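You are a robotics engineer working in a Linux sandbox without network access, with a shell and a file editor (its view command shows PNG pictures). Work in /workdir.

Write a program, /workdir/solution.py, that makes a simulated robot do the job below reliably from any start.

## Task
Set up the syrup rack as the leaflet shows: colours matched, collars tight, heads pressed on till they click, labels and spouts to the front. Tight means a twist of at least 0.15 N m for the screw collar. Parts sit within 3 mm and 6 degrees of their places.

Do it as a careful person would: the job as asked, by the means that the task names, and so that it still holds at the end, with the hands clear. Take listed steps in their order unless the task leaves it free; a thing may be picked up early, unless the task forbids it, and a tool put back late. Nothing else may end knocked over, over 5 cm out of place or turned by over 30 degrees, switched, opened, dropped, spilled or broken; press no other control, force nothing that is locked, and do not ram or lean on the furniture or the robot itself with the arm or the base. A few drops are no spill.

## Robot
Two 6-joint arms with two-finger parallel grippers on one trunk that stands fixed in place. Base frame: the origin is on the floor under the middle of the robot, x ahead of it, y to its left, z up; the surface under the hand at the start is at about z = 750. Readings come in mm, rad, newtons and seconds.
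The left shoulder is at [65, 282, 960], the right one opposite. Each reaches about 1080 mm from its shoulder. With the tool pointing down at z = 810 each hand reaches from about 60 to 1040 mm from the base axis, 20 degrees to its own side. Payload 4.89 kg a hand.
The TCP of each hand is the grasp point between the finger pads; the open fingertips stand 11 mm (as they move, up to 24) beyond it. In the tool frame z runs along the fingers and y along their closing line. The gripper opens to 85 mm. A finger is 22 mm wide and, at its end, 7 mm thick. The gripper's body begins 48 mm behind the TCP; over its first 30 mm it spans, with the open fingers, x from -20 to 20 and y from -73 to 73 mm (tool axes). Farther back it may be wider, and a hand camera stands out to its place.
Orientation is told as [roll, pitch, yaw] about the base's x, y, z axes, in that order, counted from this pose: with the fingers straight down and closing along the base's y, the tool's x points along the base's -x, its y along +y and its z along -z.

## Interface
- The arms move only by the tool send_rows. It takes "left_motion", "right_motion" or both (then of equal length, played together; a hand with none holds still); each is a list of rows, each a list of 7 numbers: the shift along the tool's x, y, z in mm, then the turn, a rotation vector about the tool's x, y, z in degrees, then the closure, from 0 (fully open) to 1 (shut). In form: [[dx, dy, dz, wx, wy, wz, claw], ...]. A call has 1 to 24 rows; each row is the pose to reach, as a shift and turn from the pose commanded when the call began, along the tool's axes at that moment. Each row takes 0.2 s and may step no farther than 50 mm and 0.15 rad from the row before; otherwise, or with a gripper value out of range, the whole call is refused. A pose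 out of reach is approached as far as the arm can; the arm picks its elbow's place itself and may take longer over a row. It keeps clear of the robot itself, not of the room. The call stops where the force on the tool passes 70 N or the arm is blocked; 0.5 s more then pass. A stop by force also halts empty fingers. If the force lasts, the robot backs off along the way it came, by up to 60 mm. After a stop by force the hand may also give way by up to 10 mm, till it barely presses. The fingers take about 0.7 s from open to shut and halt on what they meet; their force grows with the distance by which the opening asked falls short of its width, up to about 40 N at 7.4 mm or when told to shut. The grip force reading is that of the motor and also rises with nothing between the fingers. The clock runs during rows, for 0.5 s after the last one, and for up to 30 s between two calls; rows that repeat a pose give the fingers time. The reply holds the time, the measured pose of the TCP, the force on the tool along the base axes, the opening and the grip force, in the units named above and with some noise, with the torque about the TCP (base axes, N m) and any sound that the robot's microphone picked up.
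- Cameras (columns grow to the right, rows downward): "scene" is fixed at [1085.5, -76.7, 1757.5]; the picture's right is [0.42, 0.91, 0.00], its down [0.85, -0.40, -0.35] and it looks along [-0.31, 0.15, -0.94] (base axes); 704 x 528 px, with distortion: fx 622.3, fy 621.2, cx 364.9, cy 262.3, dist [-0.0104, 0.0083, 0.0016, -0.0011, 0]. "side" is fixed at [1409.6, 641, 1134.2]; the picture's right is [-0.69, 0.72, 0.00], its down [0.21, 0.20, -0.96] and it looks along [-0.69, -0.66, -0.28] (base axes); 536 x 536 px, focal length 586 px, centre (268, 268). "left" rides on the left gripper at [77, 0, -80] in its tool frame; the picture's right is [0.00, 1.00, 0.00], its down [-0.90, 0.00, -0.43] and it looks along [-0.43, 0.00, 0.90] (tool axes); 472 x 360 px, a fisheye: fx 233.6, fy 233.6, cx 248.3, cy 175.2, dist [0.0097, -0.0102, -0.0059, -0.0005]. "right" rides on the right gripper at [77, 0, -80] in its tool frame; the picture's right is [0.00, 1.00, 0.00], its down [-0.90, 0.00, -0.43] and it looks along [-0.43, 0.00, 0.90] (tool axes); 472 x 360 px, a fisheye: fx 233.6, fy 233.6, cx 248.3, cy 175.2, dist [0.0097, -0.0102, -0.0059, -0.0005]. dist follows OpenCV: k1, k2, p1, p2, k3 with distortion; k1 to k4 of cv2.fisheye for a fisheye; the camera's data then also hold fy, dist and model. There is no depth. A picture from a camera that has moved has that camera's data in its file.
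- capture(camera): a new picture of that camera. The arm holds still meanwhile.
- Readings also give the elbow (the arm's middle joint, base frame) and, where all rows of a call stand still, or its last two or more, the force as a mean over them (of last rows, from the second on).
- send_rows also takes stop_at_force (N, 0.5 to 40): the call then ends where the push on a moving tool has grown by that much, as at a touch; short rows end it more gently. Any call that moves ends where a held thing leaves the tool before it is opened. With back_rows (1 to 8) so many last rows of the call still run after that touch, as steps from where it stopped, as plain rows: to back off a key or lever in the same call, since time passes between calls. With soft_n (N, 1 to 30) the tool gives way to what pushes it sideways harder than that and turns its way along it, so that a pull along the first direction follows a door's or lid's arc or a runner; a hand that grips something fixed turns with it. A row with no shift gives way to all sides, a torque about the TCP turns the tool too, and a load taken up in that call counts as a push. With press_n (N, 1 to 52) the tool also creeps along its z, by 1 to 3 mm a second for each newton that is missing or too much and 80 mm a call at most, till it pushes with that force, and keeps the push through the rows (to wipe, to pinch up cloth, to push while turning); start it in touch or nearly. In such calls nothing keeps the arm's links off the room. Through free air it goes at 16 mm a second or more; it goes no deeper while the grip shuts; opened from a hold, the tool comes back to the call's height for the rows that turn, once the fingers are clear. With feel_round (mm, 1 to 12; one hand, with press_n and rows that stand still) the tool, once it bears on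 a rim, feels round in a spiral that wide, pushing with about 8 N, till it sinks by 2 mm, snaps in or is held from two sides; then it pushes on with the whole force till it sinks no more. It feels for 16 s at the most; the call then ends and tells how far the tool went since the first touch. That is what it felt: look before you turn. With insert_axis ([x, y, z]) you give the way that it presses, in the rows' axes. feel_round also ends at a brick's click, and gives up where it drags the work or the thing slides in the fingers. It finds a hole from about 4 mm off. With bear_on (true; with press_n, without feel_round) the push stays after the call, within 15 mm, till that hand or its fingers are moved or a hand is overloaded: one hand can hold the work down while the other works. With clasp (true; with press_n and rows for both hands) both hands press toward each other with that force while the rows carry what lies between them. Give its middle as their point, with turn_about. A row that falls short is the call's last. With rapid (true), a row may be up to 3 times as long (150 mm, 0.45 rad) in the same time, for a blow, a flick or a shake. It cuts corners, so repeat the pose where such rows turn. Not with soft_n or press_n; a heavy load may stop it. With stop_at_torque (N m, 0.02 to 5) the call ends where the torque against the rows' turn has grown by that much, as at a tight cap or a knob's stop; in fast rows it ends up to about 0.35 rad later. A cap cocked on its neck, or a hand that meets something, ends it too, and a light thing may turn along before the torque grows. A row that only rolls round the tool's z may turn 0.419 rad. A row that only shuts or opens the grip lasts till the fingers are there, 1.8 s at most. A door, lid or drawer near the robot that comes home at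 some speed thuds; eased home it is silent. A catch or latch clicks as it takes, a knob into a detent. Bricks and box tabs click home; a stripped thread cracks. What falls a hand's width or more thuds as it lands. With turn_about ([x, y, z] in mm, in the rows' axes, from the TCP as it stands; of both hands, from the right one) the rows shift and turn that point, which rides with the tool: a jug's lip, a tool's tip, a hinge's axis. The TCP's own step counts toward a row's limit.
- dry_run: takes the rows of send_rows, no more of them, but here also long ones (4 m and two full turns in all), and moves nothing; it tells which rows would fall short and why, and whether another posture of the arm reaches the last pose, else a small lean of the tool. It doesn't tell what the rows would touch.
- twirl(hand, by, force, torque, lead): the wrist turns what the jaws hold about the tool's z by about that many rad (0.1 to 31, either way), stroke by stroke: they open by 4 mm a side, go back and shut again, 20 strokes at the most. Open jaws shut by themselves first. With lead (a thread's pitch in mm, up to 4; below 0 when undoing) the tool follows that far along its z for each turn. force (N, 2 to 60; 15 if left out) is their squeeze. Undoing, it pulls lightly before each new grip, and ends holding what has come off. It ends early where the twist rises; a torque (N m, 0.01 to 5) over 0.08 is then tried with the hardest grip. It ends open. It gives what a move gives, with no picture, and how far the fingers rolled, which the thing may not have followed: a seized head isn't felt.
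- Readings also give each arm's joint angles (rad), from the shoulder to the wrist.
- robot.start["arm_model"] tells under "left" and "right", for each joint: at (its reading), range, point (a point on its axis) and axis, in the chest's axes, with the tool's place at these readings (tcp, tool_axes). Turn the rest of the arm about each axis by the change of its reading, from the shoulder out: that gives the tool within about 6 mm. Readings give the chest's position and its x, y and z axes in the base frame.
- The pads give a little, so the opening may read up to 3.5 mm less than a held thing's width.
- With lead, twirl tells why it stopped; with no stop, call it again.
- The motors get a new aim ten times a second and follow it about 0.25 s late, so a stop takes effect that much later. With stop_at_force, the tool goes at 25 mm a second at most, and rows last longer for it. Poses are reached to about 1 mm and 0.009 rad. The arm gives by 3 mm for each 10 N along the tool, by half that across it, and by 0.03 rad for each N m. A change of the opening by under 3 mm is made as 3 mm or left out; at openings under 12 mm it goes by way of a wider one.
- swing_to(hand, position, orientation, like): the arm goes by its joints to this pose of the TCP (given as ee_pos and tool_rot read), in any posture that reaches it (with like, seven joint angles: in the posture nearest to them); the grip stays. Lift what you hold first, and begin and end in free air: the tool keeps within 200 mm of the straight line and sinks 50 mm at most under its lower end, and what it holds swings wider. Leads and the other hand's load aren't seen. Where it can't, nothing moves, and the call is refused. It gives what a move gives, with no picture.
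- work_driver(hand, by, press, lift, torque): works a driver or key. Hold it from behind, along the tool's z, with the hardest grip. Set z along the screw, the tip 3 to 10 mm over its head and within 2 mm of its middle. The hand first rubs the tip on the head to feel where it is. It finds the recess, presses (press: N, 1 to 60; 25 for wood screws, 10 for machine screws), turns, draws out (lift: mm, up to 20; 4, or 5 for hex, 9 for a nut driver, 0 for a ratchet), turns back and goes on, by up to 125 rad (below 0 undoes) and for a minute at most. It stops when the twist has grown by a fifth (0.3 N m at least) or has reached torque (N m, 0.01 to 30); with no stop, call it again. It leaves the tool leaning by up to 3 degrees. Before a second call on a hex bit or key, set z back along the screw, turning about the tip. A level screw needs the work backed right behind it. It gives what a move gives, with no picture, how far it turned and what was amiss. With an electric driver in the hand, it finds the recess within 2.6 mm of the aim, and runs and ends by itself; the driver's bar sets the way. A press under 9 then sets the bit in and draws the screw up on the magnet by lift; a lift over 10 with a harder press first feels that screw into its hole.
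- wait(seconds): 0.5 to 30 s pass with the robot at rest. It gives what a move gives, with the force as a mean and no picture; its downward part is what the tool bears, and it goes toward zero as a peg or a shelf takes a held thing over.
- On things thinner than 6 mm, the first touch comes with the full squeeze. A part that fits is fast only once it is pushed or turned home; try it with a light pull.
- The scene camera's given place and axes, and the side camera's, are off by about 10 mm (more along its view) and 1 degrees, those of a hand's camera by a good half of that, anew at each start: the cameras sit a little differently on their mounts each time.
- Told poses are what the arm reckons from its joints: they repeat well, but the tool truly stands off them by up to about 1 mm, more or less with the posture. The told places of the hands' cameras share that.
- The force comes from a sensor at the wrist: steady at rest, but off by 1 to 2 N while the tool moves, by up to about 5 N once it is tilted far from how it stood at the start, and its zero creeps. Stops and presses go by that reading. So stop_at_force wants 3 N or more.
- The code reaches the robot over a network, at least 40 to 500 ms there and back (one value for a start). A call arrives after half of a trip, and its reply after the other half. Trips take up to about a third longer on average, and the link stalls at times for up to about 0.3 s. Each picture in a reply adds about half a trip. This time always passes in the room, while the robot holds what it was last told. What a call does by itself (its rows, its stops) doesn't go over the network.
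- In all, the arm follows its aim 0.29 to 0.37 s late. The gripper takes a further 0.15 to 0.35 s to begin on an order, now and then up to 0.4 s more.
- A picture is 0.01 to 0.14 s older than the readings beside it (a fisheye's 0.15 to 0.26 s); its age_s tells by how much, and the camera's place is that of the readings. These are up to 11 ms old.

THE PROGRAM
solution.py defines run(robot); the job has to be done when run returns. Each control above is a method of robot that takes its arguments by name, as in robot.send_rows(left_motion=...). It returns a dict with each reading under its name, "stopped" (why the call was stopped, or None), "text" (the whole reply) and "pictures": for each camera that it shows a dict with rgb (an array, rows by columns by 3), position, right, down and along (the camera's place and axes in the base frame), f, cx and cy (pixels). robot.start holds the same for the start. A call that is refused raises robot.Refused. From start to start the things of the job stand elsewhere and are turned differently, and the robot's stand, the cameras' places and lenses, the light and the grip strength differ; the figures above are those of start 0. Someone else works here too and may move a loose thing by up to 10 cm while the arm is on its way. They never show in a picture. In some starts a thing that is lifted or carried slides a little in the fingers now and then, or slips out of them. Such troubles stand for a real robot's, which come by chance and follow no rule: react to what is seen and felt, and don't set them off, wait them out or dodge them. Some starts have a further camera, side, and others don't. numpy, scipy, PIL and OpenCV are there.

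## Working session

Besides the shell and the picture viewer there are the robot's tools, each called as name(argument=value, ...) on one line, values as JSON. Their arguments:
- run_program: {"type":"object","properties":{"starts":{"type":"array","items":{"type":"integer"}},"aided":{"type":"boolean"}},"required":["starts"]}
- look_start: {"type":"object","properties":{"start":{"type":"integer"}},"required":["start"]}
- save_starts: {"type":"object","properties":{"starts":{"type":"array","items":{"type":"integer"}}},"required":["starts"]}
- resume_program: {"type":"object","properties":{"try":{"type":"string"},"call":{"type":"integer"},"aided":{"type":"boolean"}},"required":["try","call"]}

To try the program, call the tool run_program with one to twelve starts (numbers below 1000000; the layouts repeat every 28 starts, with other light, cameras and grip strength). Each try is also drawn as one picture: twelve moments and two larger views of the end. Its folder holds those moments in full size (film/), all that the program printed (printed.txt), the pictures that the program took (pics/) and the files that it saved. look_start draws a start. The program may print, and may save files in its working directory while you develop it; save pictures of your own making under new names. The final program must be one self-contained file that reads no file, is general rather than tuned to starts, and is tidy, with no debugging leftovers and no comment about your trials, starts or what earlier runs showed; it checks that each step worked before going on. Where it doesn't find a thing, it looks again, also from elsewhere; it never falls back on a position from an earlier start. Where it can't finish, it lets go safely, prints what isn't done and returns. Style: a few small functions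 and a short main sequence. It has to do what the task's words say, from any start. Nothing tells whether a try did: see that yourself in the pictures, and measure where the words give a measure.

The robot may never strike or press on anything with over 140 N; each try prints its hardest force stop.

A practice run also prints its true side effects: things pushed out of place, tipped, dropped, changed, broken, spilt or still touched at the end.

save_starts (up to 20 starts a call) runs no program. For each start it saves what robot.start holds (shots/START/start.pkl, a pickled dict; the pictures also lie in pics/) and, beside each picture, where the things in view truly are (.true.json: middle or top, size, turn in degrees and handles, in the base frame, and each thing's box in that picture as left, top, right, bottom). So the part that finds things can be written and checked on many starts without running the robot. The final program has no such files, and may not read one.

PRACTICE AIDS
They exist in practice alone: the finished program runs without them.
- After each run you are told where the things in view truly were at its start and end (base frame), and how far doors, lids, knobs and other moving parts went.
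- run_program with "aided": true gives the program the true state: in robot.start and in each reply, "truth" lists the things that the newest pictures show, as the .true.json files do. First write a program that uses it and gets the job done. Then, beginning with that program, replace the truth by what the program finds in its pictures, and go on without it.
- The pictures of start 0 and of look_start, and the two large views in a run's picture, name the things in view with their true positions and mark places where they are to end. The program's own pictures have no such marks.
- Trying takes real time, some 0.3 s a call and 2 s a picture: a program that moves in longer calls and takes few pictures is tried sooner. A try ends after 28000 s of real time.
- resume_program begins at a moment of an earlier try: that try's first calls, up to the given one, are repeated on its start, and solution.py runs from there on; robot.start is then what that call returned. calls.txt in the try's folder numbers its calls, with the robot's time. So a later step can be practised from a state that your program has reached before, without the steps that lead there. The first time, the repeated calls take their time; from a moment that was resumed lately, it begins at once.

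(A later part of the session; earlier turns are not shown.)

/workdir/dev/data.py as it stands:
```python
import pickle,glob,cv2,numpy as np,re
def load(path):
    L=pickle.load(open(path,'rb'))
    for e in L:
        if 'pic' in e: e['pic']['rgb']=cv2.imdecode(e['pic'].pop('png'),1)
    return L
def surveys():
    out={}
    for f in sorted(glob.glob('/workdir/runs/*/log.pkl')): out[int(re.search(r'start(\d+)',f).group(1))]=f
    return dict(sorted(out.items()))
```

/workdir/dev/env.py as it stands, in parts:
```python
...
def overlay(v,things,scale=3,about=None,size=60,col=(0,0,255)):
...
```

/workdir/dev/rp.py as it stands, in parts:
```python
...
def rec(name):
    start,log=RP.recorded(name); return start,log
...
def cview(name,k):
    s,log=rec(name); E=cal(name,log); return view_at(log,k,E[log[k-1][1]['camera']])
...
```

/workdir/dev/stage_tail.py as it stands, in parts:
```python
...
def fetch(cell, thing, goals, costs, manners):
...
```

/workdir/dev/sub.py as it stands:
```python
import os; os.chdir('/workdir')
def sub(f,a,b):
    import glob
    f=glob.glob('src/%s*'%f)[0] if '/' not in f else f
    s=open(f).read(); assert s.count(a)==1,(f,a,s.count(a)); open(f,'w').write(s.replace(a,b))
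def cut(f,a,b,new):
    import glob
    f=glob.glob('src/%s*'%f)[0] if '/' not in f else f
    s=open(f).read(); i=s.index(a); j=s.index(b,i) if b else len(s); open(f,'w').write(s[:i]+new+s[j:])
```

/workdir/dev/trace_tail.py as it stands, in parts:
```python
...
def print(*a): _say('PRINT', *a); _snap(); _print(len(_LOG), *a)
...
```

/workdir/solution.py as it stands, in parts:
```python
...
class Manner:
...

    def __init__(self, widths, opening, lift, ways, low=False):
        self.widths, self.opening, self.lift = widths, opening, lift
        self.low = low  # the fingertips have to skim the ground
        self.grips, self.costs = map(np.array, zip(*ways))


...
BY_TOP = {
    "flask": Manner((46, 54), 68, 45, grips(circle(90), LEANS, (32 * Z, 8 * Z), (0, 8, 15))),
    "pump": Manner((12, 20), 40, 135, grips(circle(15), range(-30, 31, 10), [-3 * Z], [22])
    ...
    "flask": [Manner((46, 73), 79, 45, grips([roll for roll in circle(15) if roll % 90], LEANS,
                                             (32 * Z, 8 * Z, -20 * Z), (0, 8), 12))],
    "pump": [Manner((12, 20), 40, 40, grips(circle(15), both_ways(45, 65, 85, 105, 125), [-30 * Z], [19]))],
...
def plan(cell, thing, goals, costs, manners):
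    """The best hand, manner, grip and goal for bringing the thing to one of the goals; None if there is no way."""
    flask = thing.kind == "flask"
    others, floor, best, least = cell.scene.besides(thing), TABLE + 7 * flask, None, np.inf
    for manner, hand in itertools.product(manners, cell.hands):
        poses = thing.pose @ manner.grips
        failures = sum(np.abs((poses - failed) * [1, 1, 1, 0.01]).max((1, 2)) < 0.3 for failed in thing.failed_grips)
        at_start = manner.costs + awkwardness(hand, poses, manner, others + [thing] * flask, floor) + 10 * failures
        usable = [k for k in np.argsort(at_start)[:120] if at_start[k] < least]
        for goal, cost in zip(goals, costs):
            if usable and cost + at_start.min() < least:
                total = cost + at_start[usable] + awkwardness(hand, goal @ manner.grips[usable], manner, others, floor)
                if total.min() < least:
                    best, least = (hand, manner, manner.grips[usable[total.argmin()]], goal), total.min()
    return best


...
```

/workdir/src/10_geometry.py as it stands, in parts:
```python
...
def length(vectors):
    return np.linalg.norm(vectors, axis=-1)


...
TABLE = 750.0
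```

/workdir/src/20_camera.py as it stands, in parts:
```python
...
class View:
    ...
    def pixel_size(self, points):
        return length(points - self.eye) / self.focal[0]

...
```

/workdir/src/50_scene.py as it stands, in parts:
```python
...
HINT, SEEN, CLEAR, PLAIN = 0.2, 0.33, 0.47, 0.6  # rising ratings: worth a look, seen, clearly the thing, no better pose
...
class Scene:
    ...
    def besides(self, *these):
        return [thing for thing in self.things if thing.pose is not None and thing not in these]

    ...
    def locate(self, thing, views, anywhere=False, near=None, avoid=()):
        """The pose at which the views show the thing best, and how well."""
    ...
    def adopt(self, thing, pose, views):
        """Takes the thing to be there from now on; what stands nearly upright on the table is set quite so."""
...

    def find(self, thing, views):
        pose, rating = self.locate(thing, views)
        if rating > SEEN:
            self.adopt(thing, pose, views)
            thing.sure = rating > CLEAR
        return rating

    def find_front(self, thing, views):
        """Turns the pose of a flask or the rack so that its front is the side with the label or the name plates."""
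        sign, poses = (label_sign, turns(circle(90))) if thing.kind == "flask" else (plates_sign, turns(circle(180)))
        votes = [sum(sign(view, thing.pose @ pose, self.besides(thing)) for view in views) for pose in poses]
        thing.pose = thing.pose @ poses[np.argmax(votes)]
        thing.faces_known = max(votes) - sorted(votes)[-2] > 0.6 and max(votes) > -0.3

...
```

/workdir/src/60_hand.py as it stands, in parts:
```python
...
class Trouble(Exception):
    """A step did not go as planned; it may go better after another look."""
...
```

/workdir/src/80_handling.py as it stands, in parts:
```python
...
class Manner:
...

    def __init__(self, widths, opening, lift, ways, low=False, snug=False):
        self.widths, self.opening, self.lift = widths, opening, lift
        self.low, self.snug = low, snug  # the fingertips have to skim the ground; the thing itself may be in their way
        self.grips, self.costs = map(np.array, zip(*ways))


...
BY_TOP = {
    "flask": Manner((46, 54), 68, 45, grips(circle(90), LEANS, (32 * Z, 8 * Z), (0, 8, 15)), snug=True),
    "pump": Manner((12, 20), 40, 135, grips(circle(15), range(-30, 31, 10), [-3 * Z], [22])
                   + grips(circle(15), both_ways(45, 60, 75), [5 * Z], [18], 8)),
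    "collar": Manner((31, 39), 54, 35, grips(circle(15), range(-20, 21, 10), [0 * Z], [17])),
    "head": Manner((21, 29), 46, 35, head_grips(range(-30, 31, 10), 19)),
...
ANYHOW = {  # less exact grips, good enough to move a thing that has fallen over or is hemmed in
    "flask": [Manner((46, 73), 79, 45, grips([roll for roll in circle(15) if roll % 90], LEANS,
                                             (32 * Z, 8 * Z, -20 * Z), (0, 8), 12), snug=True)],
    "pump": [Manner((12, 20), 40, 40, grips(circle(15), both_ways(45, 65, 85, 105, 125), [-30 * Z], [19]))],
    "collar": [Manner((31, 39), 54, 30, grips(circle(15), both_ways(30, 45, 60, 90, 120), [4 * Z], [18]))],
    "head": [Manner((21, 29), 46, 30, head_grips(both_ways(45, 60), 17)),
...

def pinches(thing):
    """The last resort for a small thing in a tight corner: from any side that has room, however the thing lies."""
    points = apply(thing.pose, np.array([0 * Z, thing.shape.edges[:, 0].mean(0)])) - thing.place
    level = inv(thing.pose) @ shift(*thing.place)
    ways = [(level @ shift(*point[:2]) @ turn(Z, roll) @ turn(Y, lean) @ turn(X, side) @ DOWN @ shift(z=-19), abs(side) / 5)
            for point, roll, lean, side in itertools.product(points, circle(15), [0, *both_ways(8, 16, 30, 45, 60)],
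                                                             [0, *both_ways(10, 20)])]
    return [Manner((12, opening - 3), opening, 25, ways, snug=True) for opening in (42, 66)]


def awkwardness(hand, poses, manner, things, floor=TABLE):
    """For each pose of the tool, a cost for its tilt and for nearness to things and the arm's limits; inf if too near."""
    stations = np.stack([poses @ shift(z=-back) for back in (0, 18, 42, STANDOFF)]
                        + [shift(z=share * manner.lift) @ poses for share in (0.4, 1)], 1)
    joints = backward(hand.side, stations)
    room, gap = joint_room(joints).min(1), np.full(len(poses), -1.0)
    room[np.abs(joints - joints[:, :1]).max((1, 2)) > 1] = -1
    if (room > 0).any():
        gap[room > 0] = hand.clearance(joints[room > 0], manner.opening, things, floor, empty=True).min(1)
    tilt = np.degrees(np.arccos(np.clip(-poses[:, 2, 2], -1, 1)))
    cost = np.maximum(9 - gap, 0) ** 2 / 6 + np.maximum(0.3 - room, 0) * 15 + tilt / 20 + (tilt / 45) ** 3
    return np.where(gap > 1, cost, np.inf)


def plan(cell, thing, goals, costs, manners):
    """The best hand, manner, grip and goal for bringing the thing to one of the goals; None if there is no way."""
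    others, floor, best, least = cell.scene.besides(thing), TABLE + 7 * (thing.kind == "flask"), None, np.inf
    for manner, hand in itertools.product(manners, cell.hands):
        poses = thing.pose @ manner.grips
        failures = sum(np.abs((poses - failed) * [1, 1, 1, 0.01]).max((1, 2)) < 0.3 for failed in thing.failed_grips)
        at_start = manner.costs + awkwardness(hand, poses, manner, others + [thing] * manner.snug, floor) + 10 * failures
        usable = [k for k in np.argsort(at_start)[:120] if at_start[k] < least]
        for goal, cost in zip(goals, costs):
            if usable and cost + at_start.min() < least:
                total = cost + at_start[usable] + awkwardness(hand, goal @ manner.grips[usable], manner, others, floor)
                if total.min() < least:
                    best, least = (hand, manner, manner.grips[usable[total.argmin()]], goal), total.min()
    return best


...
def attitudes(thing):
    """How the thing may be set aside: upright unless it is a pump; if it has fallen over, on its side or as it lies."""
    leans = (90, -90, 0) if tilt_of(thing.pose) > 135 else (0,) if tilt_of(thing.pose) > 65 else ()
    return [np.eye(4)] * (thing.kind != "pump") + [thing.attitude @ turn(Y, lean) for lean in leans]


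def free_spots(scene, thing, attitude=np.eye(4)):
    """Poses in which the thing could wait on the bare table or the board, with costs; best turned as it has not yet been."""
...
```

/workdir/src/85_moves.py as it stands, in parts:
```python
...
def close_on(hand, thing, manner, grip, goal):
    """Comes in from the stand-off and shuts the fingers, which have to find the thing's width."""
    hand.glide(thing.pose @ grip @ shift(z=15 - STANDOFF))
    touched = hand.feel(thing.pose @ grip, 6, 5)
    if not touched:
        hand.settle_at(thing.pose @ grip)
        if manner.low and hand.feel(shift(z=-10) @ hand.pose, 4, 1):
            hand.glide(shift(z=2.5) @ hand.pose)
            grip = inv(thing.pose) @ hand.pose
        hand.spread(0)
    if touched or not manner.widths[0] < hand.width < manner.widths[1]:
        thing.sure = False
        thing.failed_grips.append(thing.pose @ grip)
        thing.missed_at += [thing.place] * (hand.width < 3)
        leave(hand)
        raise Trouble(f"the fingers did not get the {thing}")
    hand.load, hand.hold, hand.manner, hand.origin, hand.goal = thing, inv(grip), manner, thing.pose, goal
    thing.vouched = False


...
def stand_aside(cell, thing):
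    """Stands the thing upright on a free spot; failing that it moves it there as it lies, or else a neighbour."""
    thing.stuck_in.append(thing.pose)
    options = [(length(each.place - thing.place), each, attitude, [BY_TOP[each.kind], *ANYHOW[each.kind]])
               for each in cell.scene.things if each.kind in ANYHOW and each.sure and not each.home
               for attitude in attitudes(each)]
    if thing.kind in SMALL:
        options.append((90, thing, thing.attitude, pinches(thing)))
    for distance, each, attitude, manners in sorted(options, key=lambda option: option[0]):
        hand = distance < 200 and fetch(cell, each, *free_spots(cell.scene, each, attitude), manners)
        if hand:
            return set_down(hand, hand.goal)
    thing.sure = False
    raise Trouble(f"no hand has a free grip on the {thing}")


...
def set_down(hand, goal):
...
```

View /workdir/runs/027_start2001/film.png

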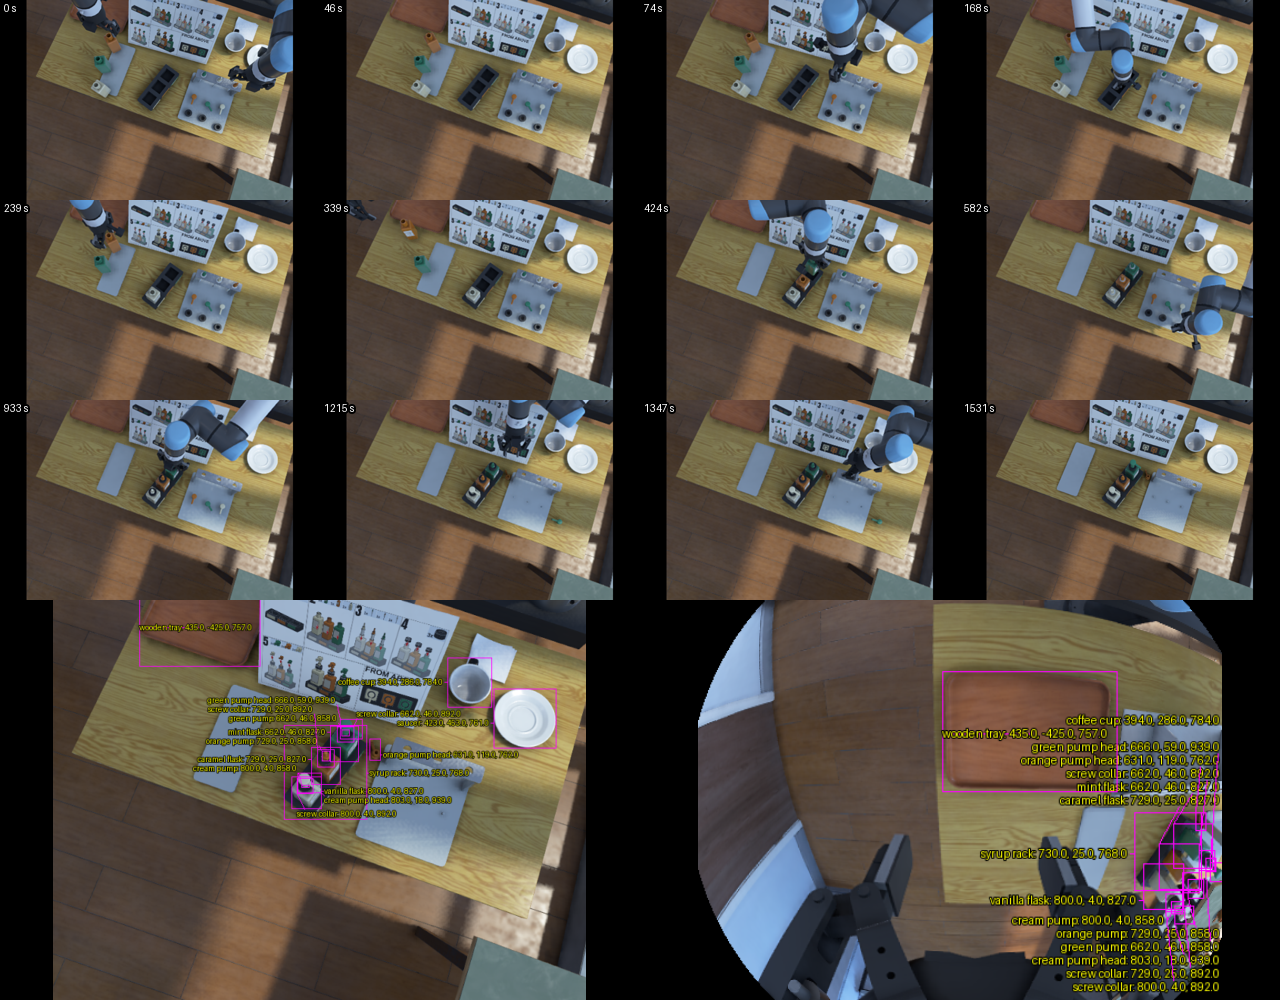

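```bash
cd /workdir; cat runs/027_start2001/printed.txt; cat dev/mc.py | head -80; cat dev/dry.py
```

```text
Setback: the orange flask slipped out of the fingers.
Setback: the orange head slipped out of the fingers.
Setback: the orange head has to be taken anew.
Setback: no hand has a free grip on the orange head.
Setback: no hand has a free grip on the orange head.
Setback: no hand has a free grip on the orange head.
Setback: no hand has a free grip on the orange head.
Setback: no hand has a free grip on the orange head.
Setback: no hand has a free grip on the orange head.
Setback: no hand has a free grip on the orange head.
Setback: no hand has a free grip on the orange head.
Setback: no hand has a free grip on the orange head.
Setback: no hand has a free grip on the orange head.
Not done: the orange set, from its head on.
# planner on random layouts: mc.py PART FROM TO MODE
__name__='x'; exec(open('/workdir/dev/dry.py').read())
import builtins
def clear(sc,th,pose,margin):
    pts=apply(pose,th.shape.edges[::3,0]); pts=pts[pts[:,2]>TABLE+8]
    return all(o.gap(pts).min()>margin for o in sc.besides(th) if not (o.kind=='board' and th.kind in SMALL and o.gap(pts[pts[:,2]>TABLE+12]).min()>margin))
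def layout(seed,mode):
    R=np.random.default_rng(seed); s=sorted(surveys())[seed%len(surveys())]
    poses,room=pickle.load(open(f'cache/found{s}.pkl','rb')); sc=Scene()
    for t,p in zip(sc.things,poses): t.pose=p
    tags=[]
    def move(t,r,rest=None,margin=6):
        for _ in range(200):
            a,d=R.uniform(0,6.3),r*np.sqrt(R.uniform())
            base=t.pose if rest is None else shift(*t.place[:2],TABLE+MAT)@rest
            p=shift(*base[:3,3]+[d*np.cos(a),d*np.sin(a),0])@turn(Z,R.uniform(0,360))@shift(*-base[:3,3])@base
            if clear(sc,t,p,margin) and p[0,3]<960: t.pose=p; return
    move(sc.rack,30,margin=15)
    for t in sc.flasks.values():
        if upright(t): move(t,60,margin=12)
    for t in [*sc.collars.values(),*sc.heads.values()]: move(t,90 if R.uniform()<0.2 else 25)
    if mode:
        t=list(getattr(sc,mode+'s').values())[R.integers(3)]
        ways={'pump':turns([0],[85]),'collar':turns([0],[90]),'head':turns([0],[84],(13,167))+turns([0],[180])}[mode]
        k=R.integers(len(ways)); move(t,140,resting(t.shape,ways)[k],2); tags.append('%s tilt %.0f at %s'%(t,tilt_of(t.pose),t.place.round()))
    return s,[t.pose for t in sc.things],room,tags
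if len(sys.argv)>3:
  mode=sys.argv[4] if len(sys.argv)>4 else ''
  for seed in (range(int(sys.argv[2]),int(sys.argv[3])) if sys.argv[2]!='=' else eval(sys.argv[3]))[int(sys.argv[1])::2]:
    s,poses,room,tags=layout(seed,mode); t0=time.time()
    print=lambda *a:STAT['log'].append('PRINT '+' '.join(map(str,a)))
    try: dry(poses,room)
    except Exception: STAT['log'].append('PRINT CRASH '+traceback.format_exc()[-100:].replace('\n',' '))
    del print
    odd=[x for x in dict.fromkeys(STAT['log']) if x.startswith(('PRINT','limit','gap')) or (mode and mode in x)]
    print(seed,s,'%.0fs'%(time.time()-t0),*tags,*odd,sep=' | ',flush=True)
# kinematic stand-in: tests plans and routes only
exec(open('/workdir/dev/env.py').read())
import traceback
POSE={}; W={}; STAT={}
Hand.pose=property(lambda h:POSE[h.side]); Hand.width=property(lambda h:W[h.side]); Hand.push=0
def send(h,poses,**o):
    for a,b in zip([h.pose]+list(poses),poses):
        d=six_of(inv(a)@b); assert length(d[:3])<50 and length(d[3:])<0.15,('step',d)
    J=backward(h.side,np.array(poses)); STAT['rows']+=len(poses)+5
    g=h.clearance(J,h.width,[t for t in h.scene.besides(h.load) if length(t.place-STAT.get('at',0))>1])
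    if joint_room(J).min()<-0.06: STAT['log'].append('limit %.2f %s'%(joint_room(J).min(),np.nan_to_num(np.minimum(J-JOINT_RANGE[:,0],JOINT_RANGE[:,1]-J),nan=-1).min(0).argmin()))
    if STAT.get('travel') and g.min()<3: STAT['log'].append('gap %.0f'%g.min())
    POSE[h.side]=poses[-1]; W[h.side]=h.opening or STAT['w']; h.reply={'stopped':None,'text':'','heard':'snap' if o.get('stop_at_force')==40 else ''}; h.mind_load(); return False
Hand.send=send; Hand.look=lambda h:None
_tr=Hand.travel
def tr(h,p): STAT['travel']=1; _tr(h,p); STAT['travel']=0
Hand.travel=tr
confirm=lambda *a,**k:1; sight_head=lambda *a,**k:1; refit=lambda *a:(np.eye(4),1)
_plan=plan
def plan(c,t,G,C,*a):
    r=_plan(c,t,G,C,*a)
    if r:
        h,m,g,goal=r; STAT['h']=h; STAT['w']=m.widths[0]+3; lean=180-tilt_of(g); pl=180-tilt_of(t.pose@g)
        if lean>1 or pl>1 or t.kind=='rack': STAT['log'].append('%s:%s %.0f>%.0f%s'%(h.side[0],str(t).replace(' ','_'),pl,lean,' ANY'*(m is not BY_TOP[t.kind])+' LYING'*int(tilt_of(goal)>10)))
    return r
def lower(h,goal,start,beyond=4):
    h.settle_at(shift(z=start)@goal@inv(h.hold)); h.glide(goal@inv(h.hold)); return 11 if start==26 else 0
_co=close_on
def close_on(h,t,m,g,goal): STAT['w']=m.widths[0]+3; _co(h,t,m,g,goal)
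def know(c,t):
    for o in c.scene.things: o.sure=True
Cell.know=know; Cell.get_to_know=lambda c:True
def dry(poses,room):
    POSE.update(right=shift(577,-234,1120)@DOWN,left=shift(659,309,1130)@DOWN); W.update(left=85,right=85); STAT.update(rows=0,log=[])
    i=Cell.__init__
    def init(c,r):
        i(c,r); c.scene.room=room; STAT['cell']=c
        for t,p in zip(c.scene.things,poses): t.pose=p; t.sure=True
    Cell.__init__=init
    try: run(types.SimpleNamespace(start={},Refused=KeyError,twirl=lambda **k:{'stopped':'twist','fingers rolled':9}))
    finally: Cell.__init__=i
if __name__=='__main__':
  for s in ([int(a) for a in sys.argv[2:]] or sorted(surveys()))[int(sys.argv[1])::2]:
    poses,room=pickle.load(open(f'cache/found{s}.pkl','rb')); t0=time.time()
    print=lambda *a:STAT['log'].append('PRINT '+' '.join(map(str,a)))
    dry(poses,room); del print
    print(s,'%.0fs'%(time.time()-t0),'rows',STAT['rows'],'rack',length(STAT['cell'].scene.rack.place-poses[2][:3,3]).round(),*dict.fromkeys(STAT['log']),sep=' | ',flush=True)
```

```bash
cd /workdir; for r in $(ls runs | cut -c1-3 | sort -u); do n=$(ls -d runs/${r}_* | wc -l); st=$(grep -l _STAGE runs/${r}_*/solution.py 2>/dev/null | wc -l); echo -n "$r n=$n staged=$st : "; cat runs/${r}_*/printed.txt 2>/dev/null | grep -oE '(flask|pump|collar|head|rack) (slipped|is not where|has shifted|is nowhere)|Not done|no hand has a free' | sort | uniq -c | tr -s ' \n' ' '; echo; done
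```

```text
003 n=1 staged=0 : 
004 n=1 staged=0 : 
005 n=1 staged=0 : 
006 n=1 staged=0 : 
007 n=1 staged=0 : 
008 n=1 staged=0 : 
009 n=3 staged=0 : 
010 n=2 staged=0 : 
011 n=12 staged=0 : 
012 n=11 staged=0 : 
013 n=1 staged=0 :  1 Not done 
014 n=12 staged=0 :  7 Not done 2 flask is not where 2 rack is not where 
015 n=12 staged=0 :  7 Not done 1 collar is not where 1 collar slipped 1 flask has shifted 47 flask is not where 3 head has shifted 2 head is not where 1 head is nowhere 3 head slipped 6 no hand has a free 1 pump is not where 
016 n=12 staged=0 :  1 collar is not where 1 collar slipped 1 flask is not where 1 head slipped 1 rack slipped 
017 n=12 staged=0 :  1 Not done 1 flask is not where 2 flask slipped 10 no hand has a free 1 pump is not where 
018 n=12 staged=12 :  12 Not done 2 collar is not where 12 collar slipped 8 flask is not where 3 flask slipped 2 head has shifted 2 head is not where 32 head slipped 47 no hand has a free 11 pump is nowhere 4 pump slipped 
019 n=1 staged=0 : 
020 n=1 staged=0 : 
021 n=12 staged=12 :  12 Not done 4 collar is nowhere 4 collar slipped 5 flask is not where 1 flask slipped 1 head has shifted 3 head is not where 4 head is nowhere 24 head slipped 41 no hand has a free 2 pump is not where 4 pump slipped 1 rack is not where 1 rack slipped 
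025 n=12 staged=0 :  4 Not done 24 collar is nowhere 1 flask slipped 2 head has shifted 2 head is not where 7 head is nowhere 13 no hand has a free 3 pump has shifted 11 pump is not where 1 pump slipped 
026 n=12 staged=0 :  1 collar slipped 1 head slipped 3 pump is not where 1 rack is not where 
027 n=12 staged=0 :  2 Not done 1 collar slipped 2 flask is not where 6 flask is nowhere 5 flask slipped 3 head slipped 10 no hand has a free 
028 n=2 staged=0 :  1 flask slipped 
029 n=1 staged=0 : 
030 n=12 staged=12 :  9 Not done 1 collar has shifted 2 collar is not where 6 collar slipped 2 flask is not where 1 flask slipped 4 head has shifted 6 head is not where 11 head is nowhere 16 head slipped 38 no hand has a free 4 pump is not where 32 pump is nowhere 4 pump slipped 1 rack slipped 
```

```bash
cd /workdir; cat dev/tr.sh; cat dev/trace_tail.py | head -70; cat dev/env.py; grep -E '!!|PRINT|STAGED' runs/030_start1102/trace.txt | cut -c1-200 | head -40
```

```text
#!/bin/bash
# tr.sh RUN FROM TO
awk -v a=$2 -v b=$3 '$1>=a && $1<=b' /workdir/runs/$1/trace.txt | sed -e "s/{'stopped': .stopped in row/STOP/; s/FORCE line, as far along as the tool got.}//; s/(right hand)://; s/(left hand)://; s/send_rows //; s/  */ /g; s/true h/h/; s/{'stop_at_force': \([0-9]*\)}/saf\1/" | cut -c1-${4:-230}


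# ================= development only: record and trace
import pickle as _pk, time as _time, traceback as _tb, functools as _ft, os as _os
_LOG, _TR, _ST = [], [], {'depth': 0, 'truth': []}
np.set_printoptions(precision=2, suppress=True, linewidth=200)
def _say(*a): _TR.append('%3d ' % len(_LOG) + ' ' * _ST['depth'] + ' '.join(str(x) for x in a))
def _p(P): return 'None' if P is None else '(%.1f %.1f %.1f h%.1f t%.1f)' % (*P[:3, 3], heading_of(P), tilt_of(P))
_NAMES = {'cream': 'vanilla', 'orange': 'caramel', 'green': 'mint'}
def _true(th):
    n = {'flask': _NAMES.get(th.colour, '') + ' flask', 'pump': th.colour + ' pump', 'head': th.colour + ' pump head', 'collar': 'screw collar', 'rack': 'syrup rack'}.get(th.kind)
    c = [t for t in _ST['truth'] if t['name'] == n]
    if not c or th.pose is None: return ''
    mine = apply(th.pose, np.array([{'pump': (0, 0, -48), 'head': (0, -14, 0)}.get(th.kind, (0, 0, 0))], float))[0]
    t = min(c, key=lambda t: length(mine - t['centre']))
    return 'err%s true h%s t%s' % ((mine - t['centre']).round(1), t.get('yaw'), t.get('tilt'))
def _s(x):
    if isinstance(x, Thing): return str(x)
    if isinstance(x, Hand): return x.side
    if isinstance(x, np.ndarray) and x.shape == (4, 4): return _p(x)
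    if isinstance(x, (float, np.floating)): return '%.2f' % x
    if isinstance(x, (str, int, bool, np.bool_)): return str(x)
    if isinstance(x, list) and x and isinstance(x[0], Thing): return '[%s+%d]' % (x[0], len(x) - 1)
    if isinstance(x, tuple): return ' '.join(_s(y) for y in x)
    return ''
_SNAPS = []
def _snap():
    c = _ST.get('cell')
    if c: _SNAPS.append((len(_LOG), [{k: v for k, v in vars(t).items() if k != 'shape'} for t in c.scene.things], c.scene.room,
        [dict(reply={k: v for k, v in h.reply.items() if k != 'pictures'}, opening=h.opening, camera_error=h.camera_error, hold=h.hold, origin=h.origin, goal=h.goal, parting=h.parting, manner=None, load=c.scene.things.index(h.load) if h.load else None) for h in c.hands]))
_ci = Cell.__init__
def _init(c, r): _ci(c, r); _ST['cell'] = c
Cell.__init__ = _init
def _wrap(f, quiet=False):
    @_ft.wraps(f)
    def g(*a, **k):
        if not quiet: _say(f.__name__, _s(a)); _ST['depth'] += 1; _snap()
        t0 = _time.process_time(); r = None
        try:
            r = f(*a, **k); return r
        finally:
            if not quiet: _ST['depth'] -= 1
            ths = [x for x in a if isinstance(x, Thing)] or [x[-1 if x[0].kind == 'flask' else 0] for x in a if isinstance(x, list) and x and isinstance(x[0], Thing)] or [x.load for x in a if isinstance(x, Hand) and x.load]
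            h = [x for x in a if isinstance(x, Hand)]
            if quiet or _s(r): _say(f.__name__, _s(a) if quiet else '', '->', _s(r), *([_p(ths[0].pose), '' if ths[0].sure else 'UNSURE', '' if ths[0].faces_known else 'FACES?', _true(ths[0])] if ths and quiet else []),
                               *(['hold', six_of(h[0].hold @ DOWN) * [1, 1, 1, 57.3, 57.3, 57.3]] if 'hold' in f.__name__ and h and h[0].hold is not None else []))
    return g
for _n in _LOUD.split():
    if _n in globals(): globals()[_n] = _wrap(globals()[_n])
for _n in _QUIET.split():
    if '.' in _n:
        _c, _m = _n.split('.')
        if hasattr(globals()[_c], _m): setattr(globals()[_c], _m, _wrap(getattr(globals()[_c], _m), True))
    elif _n in globals(): globals()[_n] = _wrap(globals()[_n], True)
_print = print
def print(*a): _say('PRINT', *a); _snap(); _print(len(_LOG), *a)
_WAS = {}
def _watch(r):
    if not r.get('truth') or 'left_ee_pos' not in r: return
    tools = [inv(tool_pose(sd, r)) for sd in SIDES]
    collars = [k for k in _WAS if k.startswith('screw collar')]
    for t in r['truth']:
        c = np.array(t['centre']); rel = [apply(P, c[None])[0] for P in tools]; key = t['name']
        if key == 'screw collar':
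            cost = lambda k: min(length(_WAS[k][0] - c), *[length(a - b) + 1 for a, b in zip(_WAS[k][1], rel)])
            if len([k for k in _WAS if k.startswith(key)]) < 3 and (not collars or min(map(cost, collars)) > 10): key += str(len([k for k in _WAS if k.startswith(key)]))
            elif collars: key = min(collars, key=cost); collars.remove(key)
        if key in _WAS:
            c0, rel0, t0 = _WAS[key]
            if length(c - c0) > 2.5 and min(length(a - b) for a, b in zip(rel, rel0)) > 3.1:
import sys,time,glob,os,pickle,types; sys.path.insert(0,'/workdir/dev')
for _f in sorted(glob.glob('/workdir/src/*.py')): exec(compile(open(_f).read(),_f,'exec'))
from data import *; from mont import *
np.set_printoptions(precision=2,suppress=True,linewidth=200)
def views_of(s):
    L=load(surveys()[s]); f=f'/workdir/cache/cal{s}.pkl'; T={}
    for e in L:
        for t in e['truth']: T.setdefault((t['name'],tuple(t['centre'])),t)
    L=L[1:]
    if not os.path.exists(f):
        pickle.dump({c:calibrate([View(e['pic'],robot_balls(e['read']),np.zeros(6)) for e in L if e['tag']=='survey' and e['cam']==c]) for c in SIDES},open(f,'wb'))
    E=pickle.load(open(f,'rb')); V=[]
    for e in L:
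        v=View(e['pic'],robot_balls(e['read']),E[e['cam']]); v.tag=e['tag']; v.read=e['read']; v.camera=e['cam']; V.append(v)
    return V,list(T.values())
FL={'vanilla':'cream','caramel':'orange','mint':'green'}
def true_things(T):
    out=[]
    for t in T:
        n=t['name']; P=shift(*t['centre'])@turn(Z,t.get('yaw',0)); w=n.split()
        if n=='syrup rack': th=Thing('rack','dark',P)
        elif w[-1]=='flask': th=Thing('flask',FL[w[0]],P)
        elif w[-1]=='pump': th=Thing('pump',w[0],P@shift(z=48))
        elif w[-1]=='head': th=Thing('head',w[0],P@shift(y=14))
        elif w[-1]=='collar': th=Thing('collar','dark',P)
        elif n.startswith('wide'): th=Thing('board','pale',shift(*t['centre'][:2],756)@turn(Z,t['yaw']-90))
        elif n=='leaflet': th=Thing('leaflet','pale',shift(*t['centre'][:2],750)@turn(Z,t['yaw']-90)@shift(96.5-74,0,132.6))
        else: continue
        th.t=t; out.append(th)
    return out
def overlay(v,things,scale=3,about=None,size=60,col=(0,0,255)):
    im=cv2.resize(v.rgb[...,::-1],None,fx=scale,fy=scale,interpolation=cv2.INTER_CUBIC)
    for th in things:
        _,_,p,m,l=th.shape.outline(th.pose[None],v.eye); ok=~np.any([o.hides(p,v.eye) for o in things],0)
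        for u in (v.project(p[ok])+.5)*scale-.5: cv2.circle(im,tuple(np.round(u*16).astype(int)),14,col,-1,cv2.LINE_AA,4)
    if about is not None:
        c=((v.project(np.array([about],float))[0]+.5)*scale).astype(int); r=size*scale
        im=cv2.copyMakeBorder(im,2*r,2*r,2*r,2*r,cv2.BORDER_CONSTANT); c=np.clip(c,-r,np.array(im.shape[1::-1])-3*r)+2*r
        im=im[c[1]-r:c[1]+r,c[0]-r:c[0]+r]
    return im
103  !! MOVED syrup rack [850.  92. 786.] -> [825.  83. 768.] yaw 37.0 48.0 tilt 1 0 in tool [ -0.  -35.9  20.6] [-12.1 -20.5  40.3]
103 PRINT Setback: the rack slipped out of the fingers.
141  !! MOVED vanilla flask [ 696. -441.  864.] -> [ 736.  -13. 1000.] yaw 0.0 90.0 tilt 0 1 in tool [ 1.  -0.2 32.4] [ 0.6  0.1 40.2]
260   !! MOVED screw collar2 [735. -13. 896.] -> [735. -12. 892.] yaw -180.0 -18.0 tilt 0 0 in tool [-0.3 -2.2 17.5] [ 1.2  0.6 18.6]
268   !! MOVED purple jam jar [731.  42. 456.] -> [839. 158. 456.] yaw -10.0 -90.0 tilt 0 0
335   !! MOVED screw collar1 [734.  59. 906.] -> [735.  59. 896.] yaw 170.0 168.0 tilt 1 0 in tool [-0.5  0.2 17.5] [-0.4 -0.9 27.5]
352   STAGED drop of collar
355   !! MOVED screw collar1 [734.  59. 892.] -> [696. 208. 760.] yaw -29.0 175.0 tilt 0 180
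355   !! MOVED screw collar2 [735. -12. 892.] -> [734.  59. 892.] yaw -17.0 -29.0 tilt 0 0
355   !! MOVED screw collar0 [806. 271. 952.] -> [735. -12. 892.] yaw 99.0 -17.0 tilt 10 0 in tool [-0.7  0.2 17.5] [ 187.6 -222.4   78.4]
356 PRINT Setback: the collar slipped out of the fingers.
393 PRINT Setback: the collar has to be taken anew.
393 PRINT Setback: no hand has a free grip on the collar.
405 PRINT Setback: no hand has a free grip on the collar.
416 PRINT Setback: no hand has a free grip on the collar.
427 PRINT Setback: no hand has a free grip on the collar.
439 PRINT Setback: no hand has a free grip on the collar.
450 PRINT Setback: no hand has a free grip on the collar.
461 PRINT Setback: no hand has a free grip on the collar.
473 PRINT Setback: no hand has a free grip on the collar.
484 PRINT Setback: no hand has a free grip on the collar.
495 PRINT Setback: no hand has a free grip on the collar.
495 PRINT Not done: the green set, from its collar on.
```

```bash
cd /workdir; cp -r src backups/src_v8_pinch; grep -n "Scene.find\|^ *[0-9]* *find board" runs/030_start1122/trace.txt | cut -c1-200 | head -20; cat dev/traced.txt; grep -n "find board" runs/030_*/trace.txt runs/026_*/trace.txt | awk '{print $1,$2,$6}' | awk '$3<0.6' | head -40
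```

```text
right_flask stand_aside set_up_rack seat_flask insert_pump fit_collar put_on_collar tighten_collar fit_head put_on_head press_head turn_head set_down put_away
Scene.find Scene.locate Scene.adopt Scene.find_front confirm sight_head aim_at_stem lower plan take fetch
```

```bash
cd /workdir; grep -h -E "(find|locate) .*board" runs/030_start1122/trace.txt | cut -c1-160 | head -30; echo; grep -H -E " find .*board" runs/030_*/trace.txt runs/026_*/trace.txt runs/025_*/trace.txt| sed -e 's/runs.//; s/.trace.txt//' | tr -s ' ' | cut -c1-120 | awk '{for(i=1;i<=NF;i++) if($i=="->" && $(i+1)<0.62) print}' | awk '{k=$1; c[k]++; if(c[k]<4) print}' | head -70
```

```text
 33 locate  board  -> (730.8 360.5 756.0 h-0.1 t0.0) 0.82 None UNSURE  
 33 find  board  -> 0.82 (730.8 360.5 756.0 h-0.1 t0.0)   
133  locate  board  -> (731.1 360.9 756.0 h0.0 t0.0) 0.81 (730.8 360.5 756.0 h-0.1 t0.0)   
133  find  board  -> 0.81 (731.1 360.9 756.0 h0.0 t0.0)   
145  locate  board  -> (731.1 361.0 756.0 h-0.0 t0.0) 0.78 (731.1 360.9 756.0 h0.0 t0.0)   
145  find  board  -> 0.78 (731.1 361.0 756.0 h-0.0 t0.0)   
172  locate  board  -> (702.3 -79.3 756.0 h1.6 t0.0) 0.33 (731.1 361.0 756.0 h-0.0 t0.0)   
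172  find  board  -> 0.33 (702.3 -79.3 756.0 h1.6 t0.0) UNSURE  
203  locate  board  -> (702.1 -79.9 756.0 h2.0 t0.0) 0.14 (702.3 -79.3 756.0 h1.6 t0.0) UNSURE  
203  find  board  -> 0.14 (702.3 -79.3 756.0 h1.6 t0.0) UNSURE  
245  locate  board  -> (702.8 -79.2 756.0 h1.4 t0.0) 0.23 (702.3 -79.3 756.0 h1.6 t0.0) UNSURE  
245  find  board  -> 0.23 (702.3 -79.3 756.0 h1.6 t0.0) UNSURE  
257  locate  board  -> (403.9 185.9 756.0 h5.7 t0.0) 0.19 (702.3 -79.3 756.0 h1.6 t0.0) UNSURE  
257  find  board  -> 0.19 (702.3 -79.3 756.0 h1.6 t0.0) UNSURE  
300  locate  board  -> (410.6 195.3 756.0 h-0.2 t0.0) 0.54 (702.3 -79.3 756.0 h1.6 t0.0) UNSURE  
300  find  board  -> 0.54 (410.6 195.3 756.0 h-0.2 t0.0)   
314  locate  board  -> (410.7 195.1 756.0 h-0.1 t0.0) 0.53 (410.6 195.3 756.0 h-0.2 t0.0)   
314  find  board  -> 0.53 (410.7 195.1 756.0 h-0.1 t0.0)   
326  locate  board  -> (411.6 177.7 756.0 h-0.1 t0.0) 0.36 (410.7 195.1 756.0 h-0.1 t0.0)   
326  find  board  -> 0.36 (411.6 177.7 756.0 h-0.1 t0.0) UNSURE  
371  locate  board  -> (410.8 195.3 756.0 h-0.1 t0.0) 0.58 (411.6 177.7 756.0 h-0.1 t0.0) UNSURE  
371  find  board  -> 0.58 (410.8 195.3 756.0 h-0.1 t0.0)   
385  locate  board  -> (410.9 195.2 756.0 h0.0 t0.0) 0.57 (410.8 195.3 756.0 h-0.1 t0.0)   
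385  find  board  -> 0.57 (410.9 195.2 756.0 h0.0 t0.0)   
397  locate  board  -> (411.7 179.1 756.0 h0.1 t0.0) 0.37 (410.9 195.2 756.0 h0.0 t0.0)   
397  find  board  -> 0.37 (411.7 179.1 756.0 h0.1 t0.0) UNSURE  
440  locate  board  -> (410.9 178.2 756.0 h0.0 t0.0) 0.59 (411.7 179.1 756.0 h0.1 t0.0) UNSURE  
440  find  board  -> 0.59 (410.9 178.2 756.0 h0.0 t0.0)   
454  locate  board  -> (411.0 177.4 756.0 h0.1 t0.0) 0.57 (410.9 178.2 756.0 h0.0 t0.0)   
454  find  board  -> 0.57 (411.0 177.4 756.0 h0.1 t0.0)   

030_start1108:372 find board -> 0.61 (730.2 261.3 756.0 h-0.0 t0.0) 
030_start1110:155 find board -> 0.39 (731.3 261.2 756.0 h0.1 t0.0) UNSURE 
030_start1112:527 find board -> 0.49 (409.7 -136.9 756.0 h-2.3 t0.0) 
030_start1112:555 find board -> 0.43 (406.3 -136.4 756.0 h-2.4 t0.0) UNSURE 
030_start1112:600 find board -> 0.22 (406.3 -136.4 756.0 h-2.4 t0.0) UNSURE 
030_start1112:625 find board -> 0.04 (406.3 -136.4 756.0 h-2.4 t0.0) UNSURE 
030_start1112:636 find board -> 0.54 (411.9 -49.4 756.0 h0.5 t0.0) 
030_start1122:172 find board -> 0.33 (702.3 -79.3 756.0 h1.6 t0.0) UNSURE 
030_start1122:203 find board -> 0.14 (702.3 -79.3 756.0 h1.6 t0.0) UNSURE 
030_start1122:245 find board -> 0.23 (702.3 -79.3 756.0 h1.6 t0.0) UNSURE 
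030_start1122:257 find board -> 0.19 (702.3 -79.3 756.0 h1.6 t0.0) UNSURE 
030_start1122:300 find board -> 0.54 (410.6 195.3 756.0 h-0.2 t0.0) 
030_start1122:314 find board -> 0.53 (410.7 195.1 756.0 h-0.1 t0.0) 
030_start1122:326 find board -> 0.36 (411.6 177.7 756.0 h-0.1 t0.0) UNSURE 
030_start1122:371 find board -> 0.58 (410.8 195.3 756.0 h-0.1 t0.0) 
030_start1122:385 find board -> 0.57 (410.9 195.2 756.0 h0.0 t0.0) 
030_start1122:397 find board -> 0.37 (411.7 179.1 756.0 h0.1 t0.0) UNSURE 
030_start1122:440 find board -> 0.59 (410.9 178.2 756.0 h0.0 t0.0) 
030_start1122:454 find board -> 0.57 (411.0 177.4 756.0 h0.1 t0.0) 
030_start1122:466 find board -> 0.33 (411.4 174.7 756.0 h-0.4 t0.0) UNSURE 
030_start1122:509 find board -> 0.56 (410.8 195.4 756.0 h-0.1 t0.0) 
030_start1122:523 find board -> 0.55 (410.8 195.2 756.0 h-0.0 t0.0) 
030_start1122:535 find board -> 0.34 (411.6 195.3 756.0 h-0.5 t0.0) UNSURE 
030_start1122:578 find board -> 0.53 (410.6 195.1 756.0 h-0.3 t0.0) 
030_start1122:591 find board -> 0.54 (410.9 194.8 756.0 h-0.1 t0.0) 
030_start1122:603 find board -> 0.33 (411.7 195.9 756.0 h-0.3 t0.0) UNSURE 
030_start1122:646 find board -> 0.56 (410.7 195.6 756.0 h-0.1 t0.0) 
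030_start1122:659 find board -> 0.55 (410.8 195.5 756.0 h0.0 t0.0) 
030_start1122:671 find board -> 0.37 (411.6 178.5 756.0 h-0.1 t0.0) UNSURE 
030_start1122:715 find board -> 0.53 (410.6 175.9 756.0 h-0.1 t0.0) 
030_start1122:729 find board -> 0.56 (410.9 175.0 756.0 h0.1 t0.0) 
030_start1122:741 find board -> 0.34 (411.3 174.9 756.0 h-0.4 t0.0) UNSURE 
030_start1122:783 find board -> 0.49 (411.1 175.3 756.0 h-0.1 t0.0) 
030_start1122:806 find board -> 0.14 (411.2 7.2 756.0 h0.1 t0.0) 
030_start1122:864 find board -> 0.57 (411.4 5.9 756.0 h-0.0 t0.0) 
030_start1122:876 find board -> 0.39 (411.1 5.9 756.0 h0.8 t0.0) UNSURE 
030_start1122:933 find board -> 0.59 (411.3 6.1 756.0 h0.0 t0.0) 
030_start1122:948 find board -> 0.00 (411.3 6.1 756.0 h0.0 t0.0) 
030_start1122:1017 find board -> 0.13 (411.0 6.2 756.0 h0.3 t0.0) 
030_start1122:1029 find board -> 0.36 (400.0 5.9 756.0 h0.7 t0.0) UNSURE 
030_start1122:1073 find board -> 0.00 (400.0 5.9 756.0 h0.7 t0.0) UNSURE 
030_start1122:1128 find board -> 0.04 (411.0 6.5 756.0 h0.1 t0.0) 
030_start1122:1190 find board -> 0.13 (411.1 6.3 756.1 h0.1 t0.0) 
030_start1122:1233 find board -> 0.60 (410.8 6.4 756.1 h0.1 t0.0) 
030_start1122:1244 find board -> 0.42 (411.9 -3.9 756.1 h0.2 t0.0) UNSURE 
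030_start1122:1299 find board -> 0.21 (411.1 6.5 756.1 h-0.0 t0.0) 
030_start1122:1353 find board -> 0.11 (411.1 6.4 756.1 h0.0 t0.0) 
030_start1122:1365 find board -> 0.31 (411.1 6.4 756.1 h0.0 t0.0) 
030_start1122:1441 find board -> 0.57 (412.2 8.0 756.1 h0.2 t0.0) 
030_start1122:1503 find board -> 0.16 (411.4 6.3 756.1 h-0.1 t0.0) 
030_start1122:1546 find board -> 0.53 (411.6 -4.5 756.1 h0.7 t0.0) 
030_start1122:1609 find board -> 0.41 (675.8 378.8 756.0 h-1.3 t0.0) UNSURE 
030_start1122:1649 find board -> 0.29 (675.8 378.8 756.0 h-1.3 t0.0) UNSURE 
030_start1122:1672 find board -> 0.37 (732.3 446.8 756.0 h-1.6 t0.0) UNSURE 
030_start1122:1715 find board -> 0.40 (732.1 442.3 756.0 h-1.7 t0.0) UNSURE 
030_start1122:1729 find board -> 0.40 (731.9 436.6 756.0 h-1.5 t0.0) UNSURE 
030_start1122:1739 find board -> 0.42 (731.8 434.4 756.0 h-1.3 t0.0) UNSURE 
030_start1122:1782 find board -> 0.42 (731.8 434.0 755.9 h-1.5 t0.0) UNSURE 
030_start1122:1796 find board -> 0.41 (731.8 433.4 755.9 h-1.5 t0.0) UNSURE 
030_start1122:1807 find board -> 0.41 (731.8 433.1 755.9 h-1.4 t0.0) UNSURE 
030_start1122:1821 find board -> 0.52 (730.1 377.8 755.9 h-1.6 t0.0) 
026_start1023:385 find board -> 0.31 (731.0 261.5 756.0 h-0.2 t0.0) 
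025_start1049:647 find board -> 0.41 (732.5 270.8 755.4 h1.0 t0.0) UNSURE 
025_start1049:658 find board -> 0.41 (732.1 272.6 755.4 h0.2 t0.0) UNSURE 
025_start1049:669 find board -> 0.36 (733.1 274.8 755.4 h1.2 t0.0) UNSURE 
025_start1049:680 find board -> 0.33 (1026.9 -477.0 756.0 h2.9 t0.0) UNSURE 
025_start1049:692 find board -> 0.36 (1023.8 -493.7 756.0 h-0.3 t0.0) UNSURE 
025_start1049:704 find board -> 0.25 (1023.8 -493.7 756.0 h-0.3 t0.0) UNSURE 
025_start1049:742 find board -> 0.26 (1023.8 -493.7 756.0 h-0.3 t0.0) UNSURE 
025_start1049:781 find board -> 0.30 (1023.8 -493.7 756.0 h-0.3 t0.0) UNSURE 
```

```bash
cd /workdir; python3 - <<'E'
exec(open('/workdir/dev/sub.py').read())
cut('50','    def find(self, thing, views):','    def find_front','''    def find(self, thing, views):
        """Looks for the thing in these views; one that is known already has to show clearly, and near to where it was."""
        pose, rating = self.locate(thing, views, near=thing.place if thing.sure else None)
        if rating > (CLEAR if thing.sure else SEEN):
            self.adopt(thing, pose, views)
            thing.sure = rating > CLEAR

''')
# no pinches
cut('80','def pinches(thing):','def awkwardness','')
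sub('80','low=False, snug=False):','low=False):')
sub('80',"self.low, self.snug = low, snug  # the fingertips have to skim the ground; the thing itself may be in their way","self.low = low  # the fingertips have to skim the ground")
sub('80','(0, 8, 15)), snug=True),','(0, 8, 15))),')
sub('80','(0, 8), 12), snug=True)],','(0, 8), 12))],')
sub('80','''    others, floor, best, least = cell.scene.besides(thing), TABLE + 7 * (thing.kind == "flask"), None, np.inf
''','''    flask = thing.kind == "flask"
    others, floor, best, least = cell.scene.besides(thing), TABLE + 7 * flask, None, np.inf
''')
sub('80','[thing] * manner.snug','[thing] * flask')
cut('85','    thing.stuck_in.append(thing.pose)','    thing.sure = False\n    raise Trouble(f"no hand has','''    thing.stuck_in.append(thing.pose)
    loose = [other for other in cell.scene.things if other.kind in ANYHOW and other.sure and not other.home
             and length(other.place - thing.place) < 200]
    for each in sorted(loose, key=lambda other: length(other.place - thing.place)):
        for attitude in attitudes(each):
            hand = fetch(cell, each, *free_spots(cell.scene, each, attitude), [BY_TOP[each.kind], *ANYHOW[each.kind]])
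            if hand:
                return set_down(hand, hand.goal)
''')
E
grep -n "Scene.find\b\|scene.find(" src/*.py dev/*.py | head -20
cat > /tmp/c1.py <<'E'
exec(open('/workdir/dev/rp.py').read())
ims=[]
for name,k0,k1 in (('030_start1102',356,393),('030_start1105',0,0)):
    s,log=rec(name)
    if not k0:
        for l in open(f'/workdir/runs/{name}/trace.txt'):
            if 'collar slipped' in l or 'free grip' in l: print(l.strip())
        continue
    ks=[k+1 for k,e in enumerate(log) if e[0]=='capture' and k0<k+1<=k1]
    print(ks)
    for k in ks:
        v=cview(name,k); p=np.array([696,208,760.])
        if v.pixel_size(p)<1.6: ims.append(overlay(v,[],4,p,32))
cv2.imwrite('/workdir/view/c1.png',np.vstack([np.hstack((ims+[ims[0]*0]*8)[i:i+4]) for i in range(0,len(ims),4)]))
E
python3 /tmp/c1.py
```

```text
src/70_looking.py:79:            scene.find(thing, views)
src/70_looking.py:84:                scene.find(thing, views)
src/70_looking.py:110:                scene.find(scene.board, views)
[359, 362, 364, 366, 370, 372, 375, 378, 380]
409 PRINT Setback: the collar slipped out of the fingers.
452 PRINT Setback: no hand has a free grip on the collar.
462 PRINT Setback: no hand has a free grip on the collar.
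473 PRINT Setback: no hand has a free grip on the collar.
485 PRINT Setback: no hand has a free grip on the collar.
496 PRINT Setback: no hand has a free grip on the collar.
508 PRINT Setback: no hand has a free grip on the collar.
519 PRINT Setback: no hand has a free grip on the collar.
531 PRINT Setback: no hand has a free grip on the collar.
542 PRINT Setback: no hand has a free grip on the collar.
```

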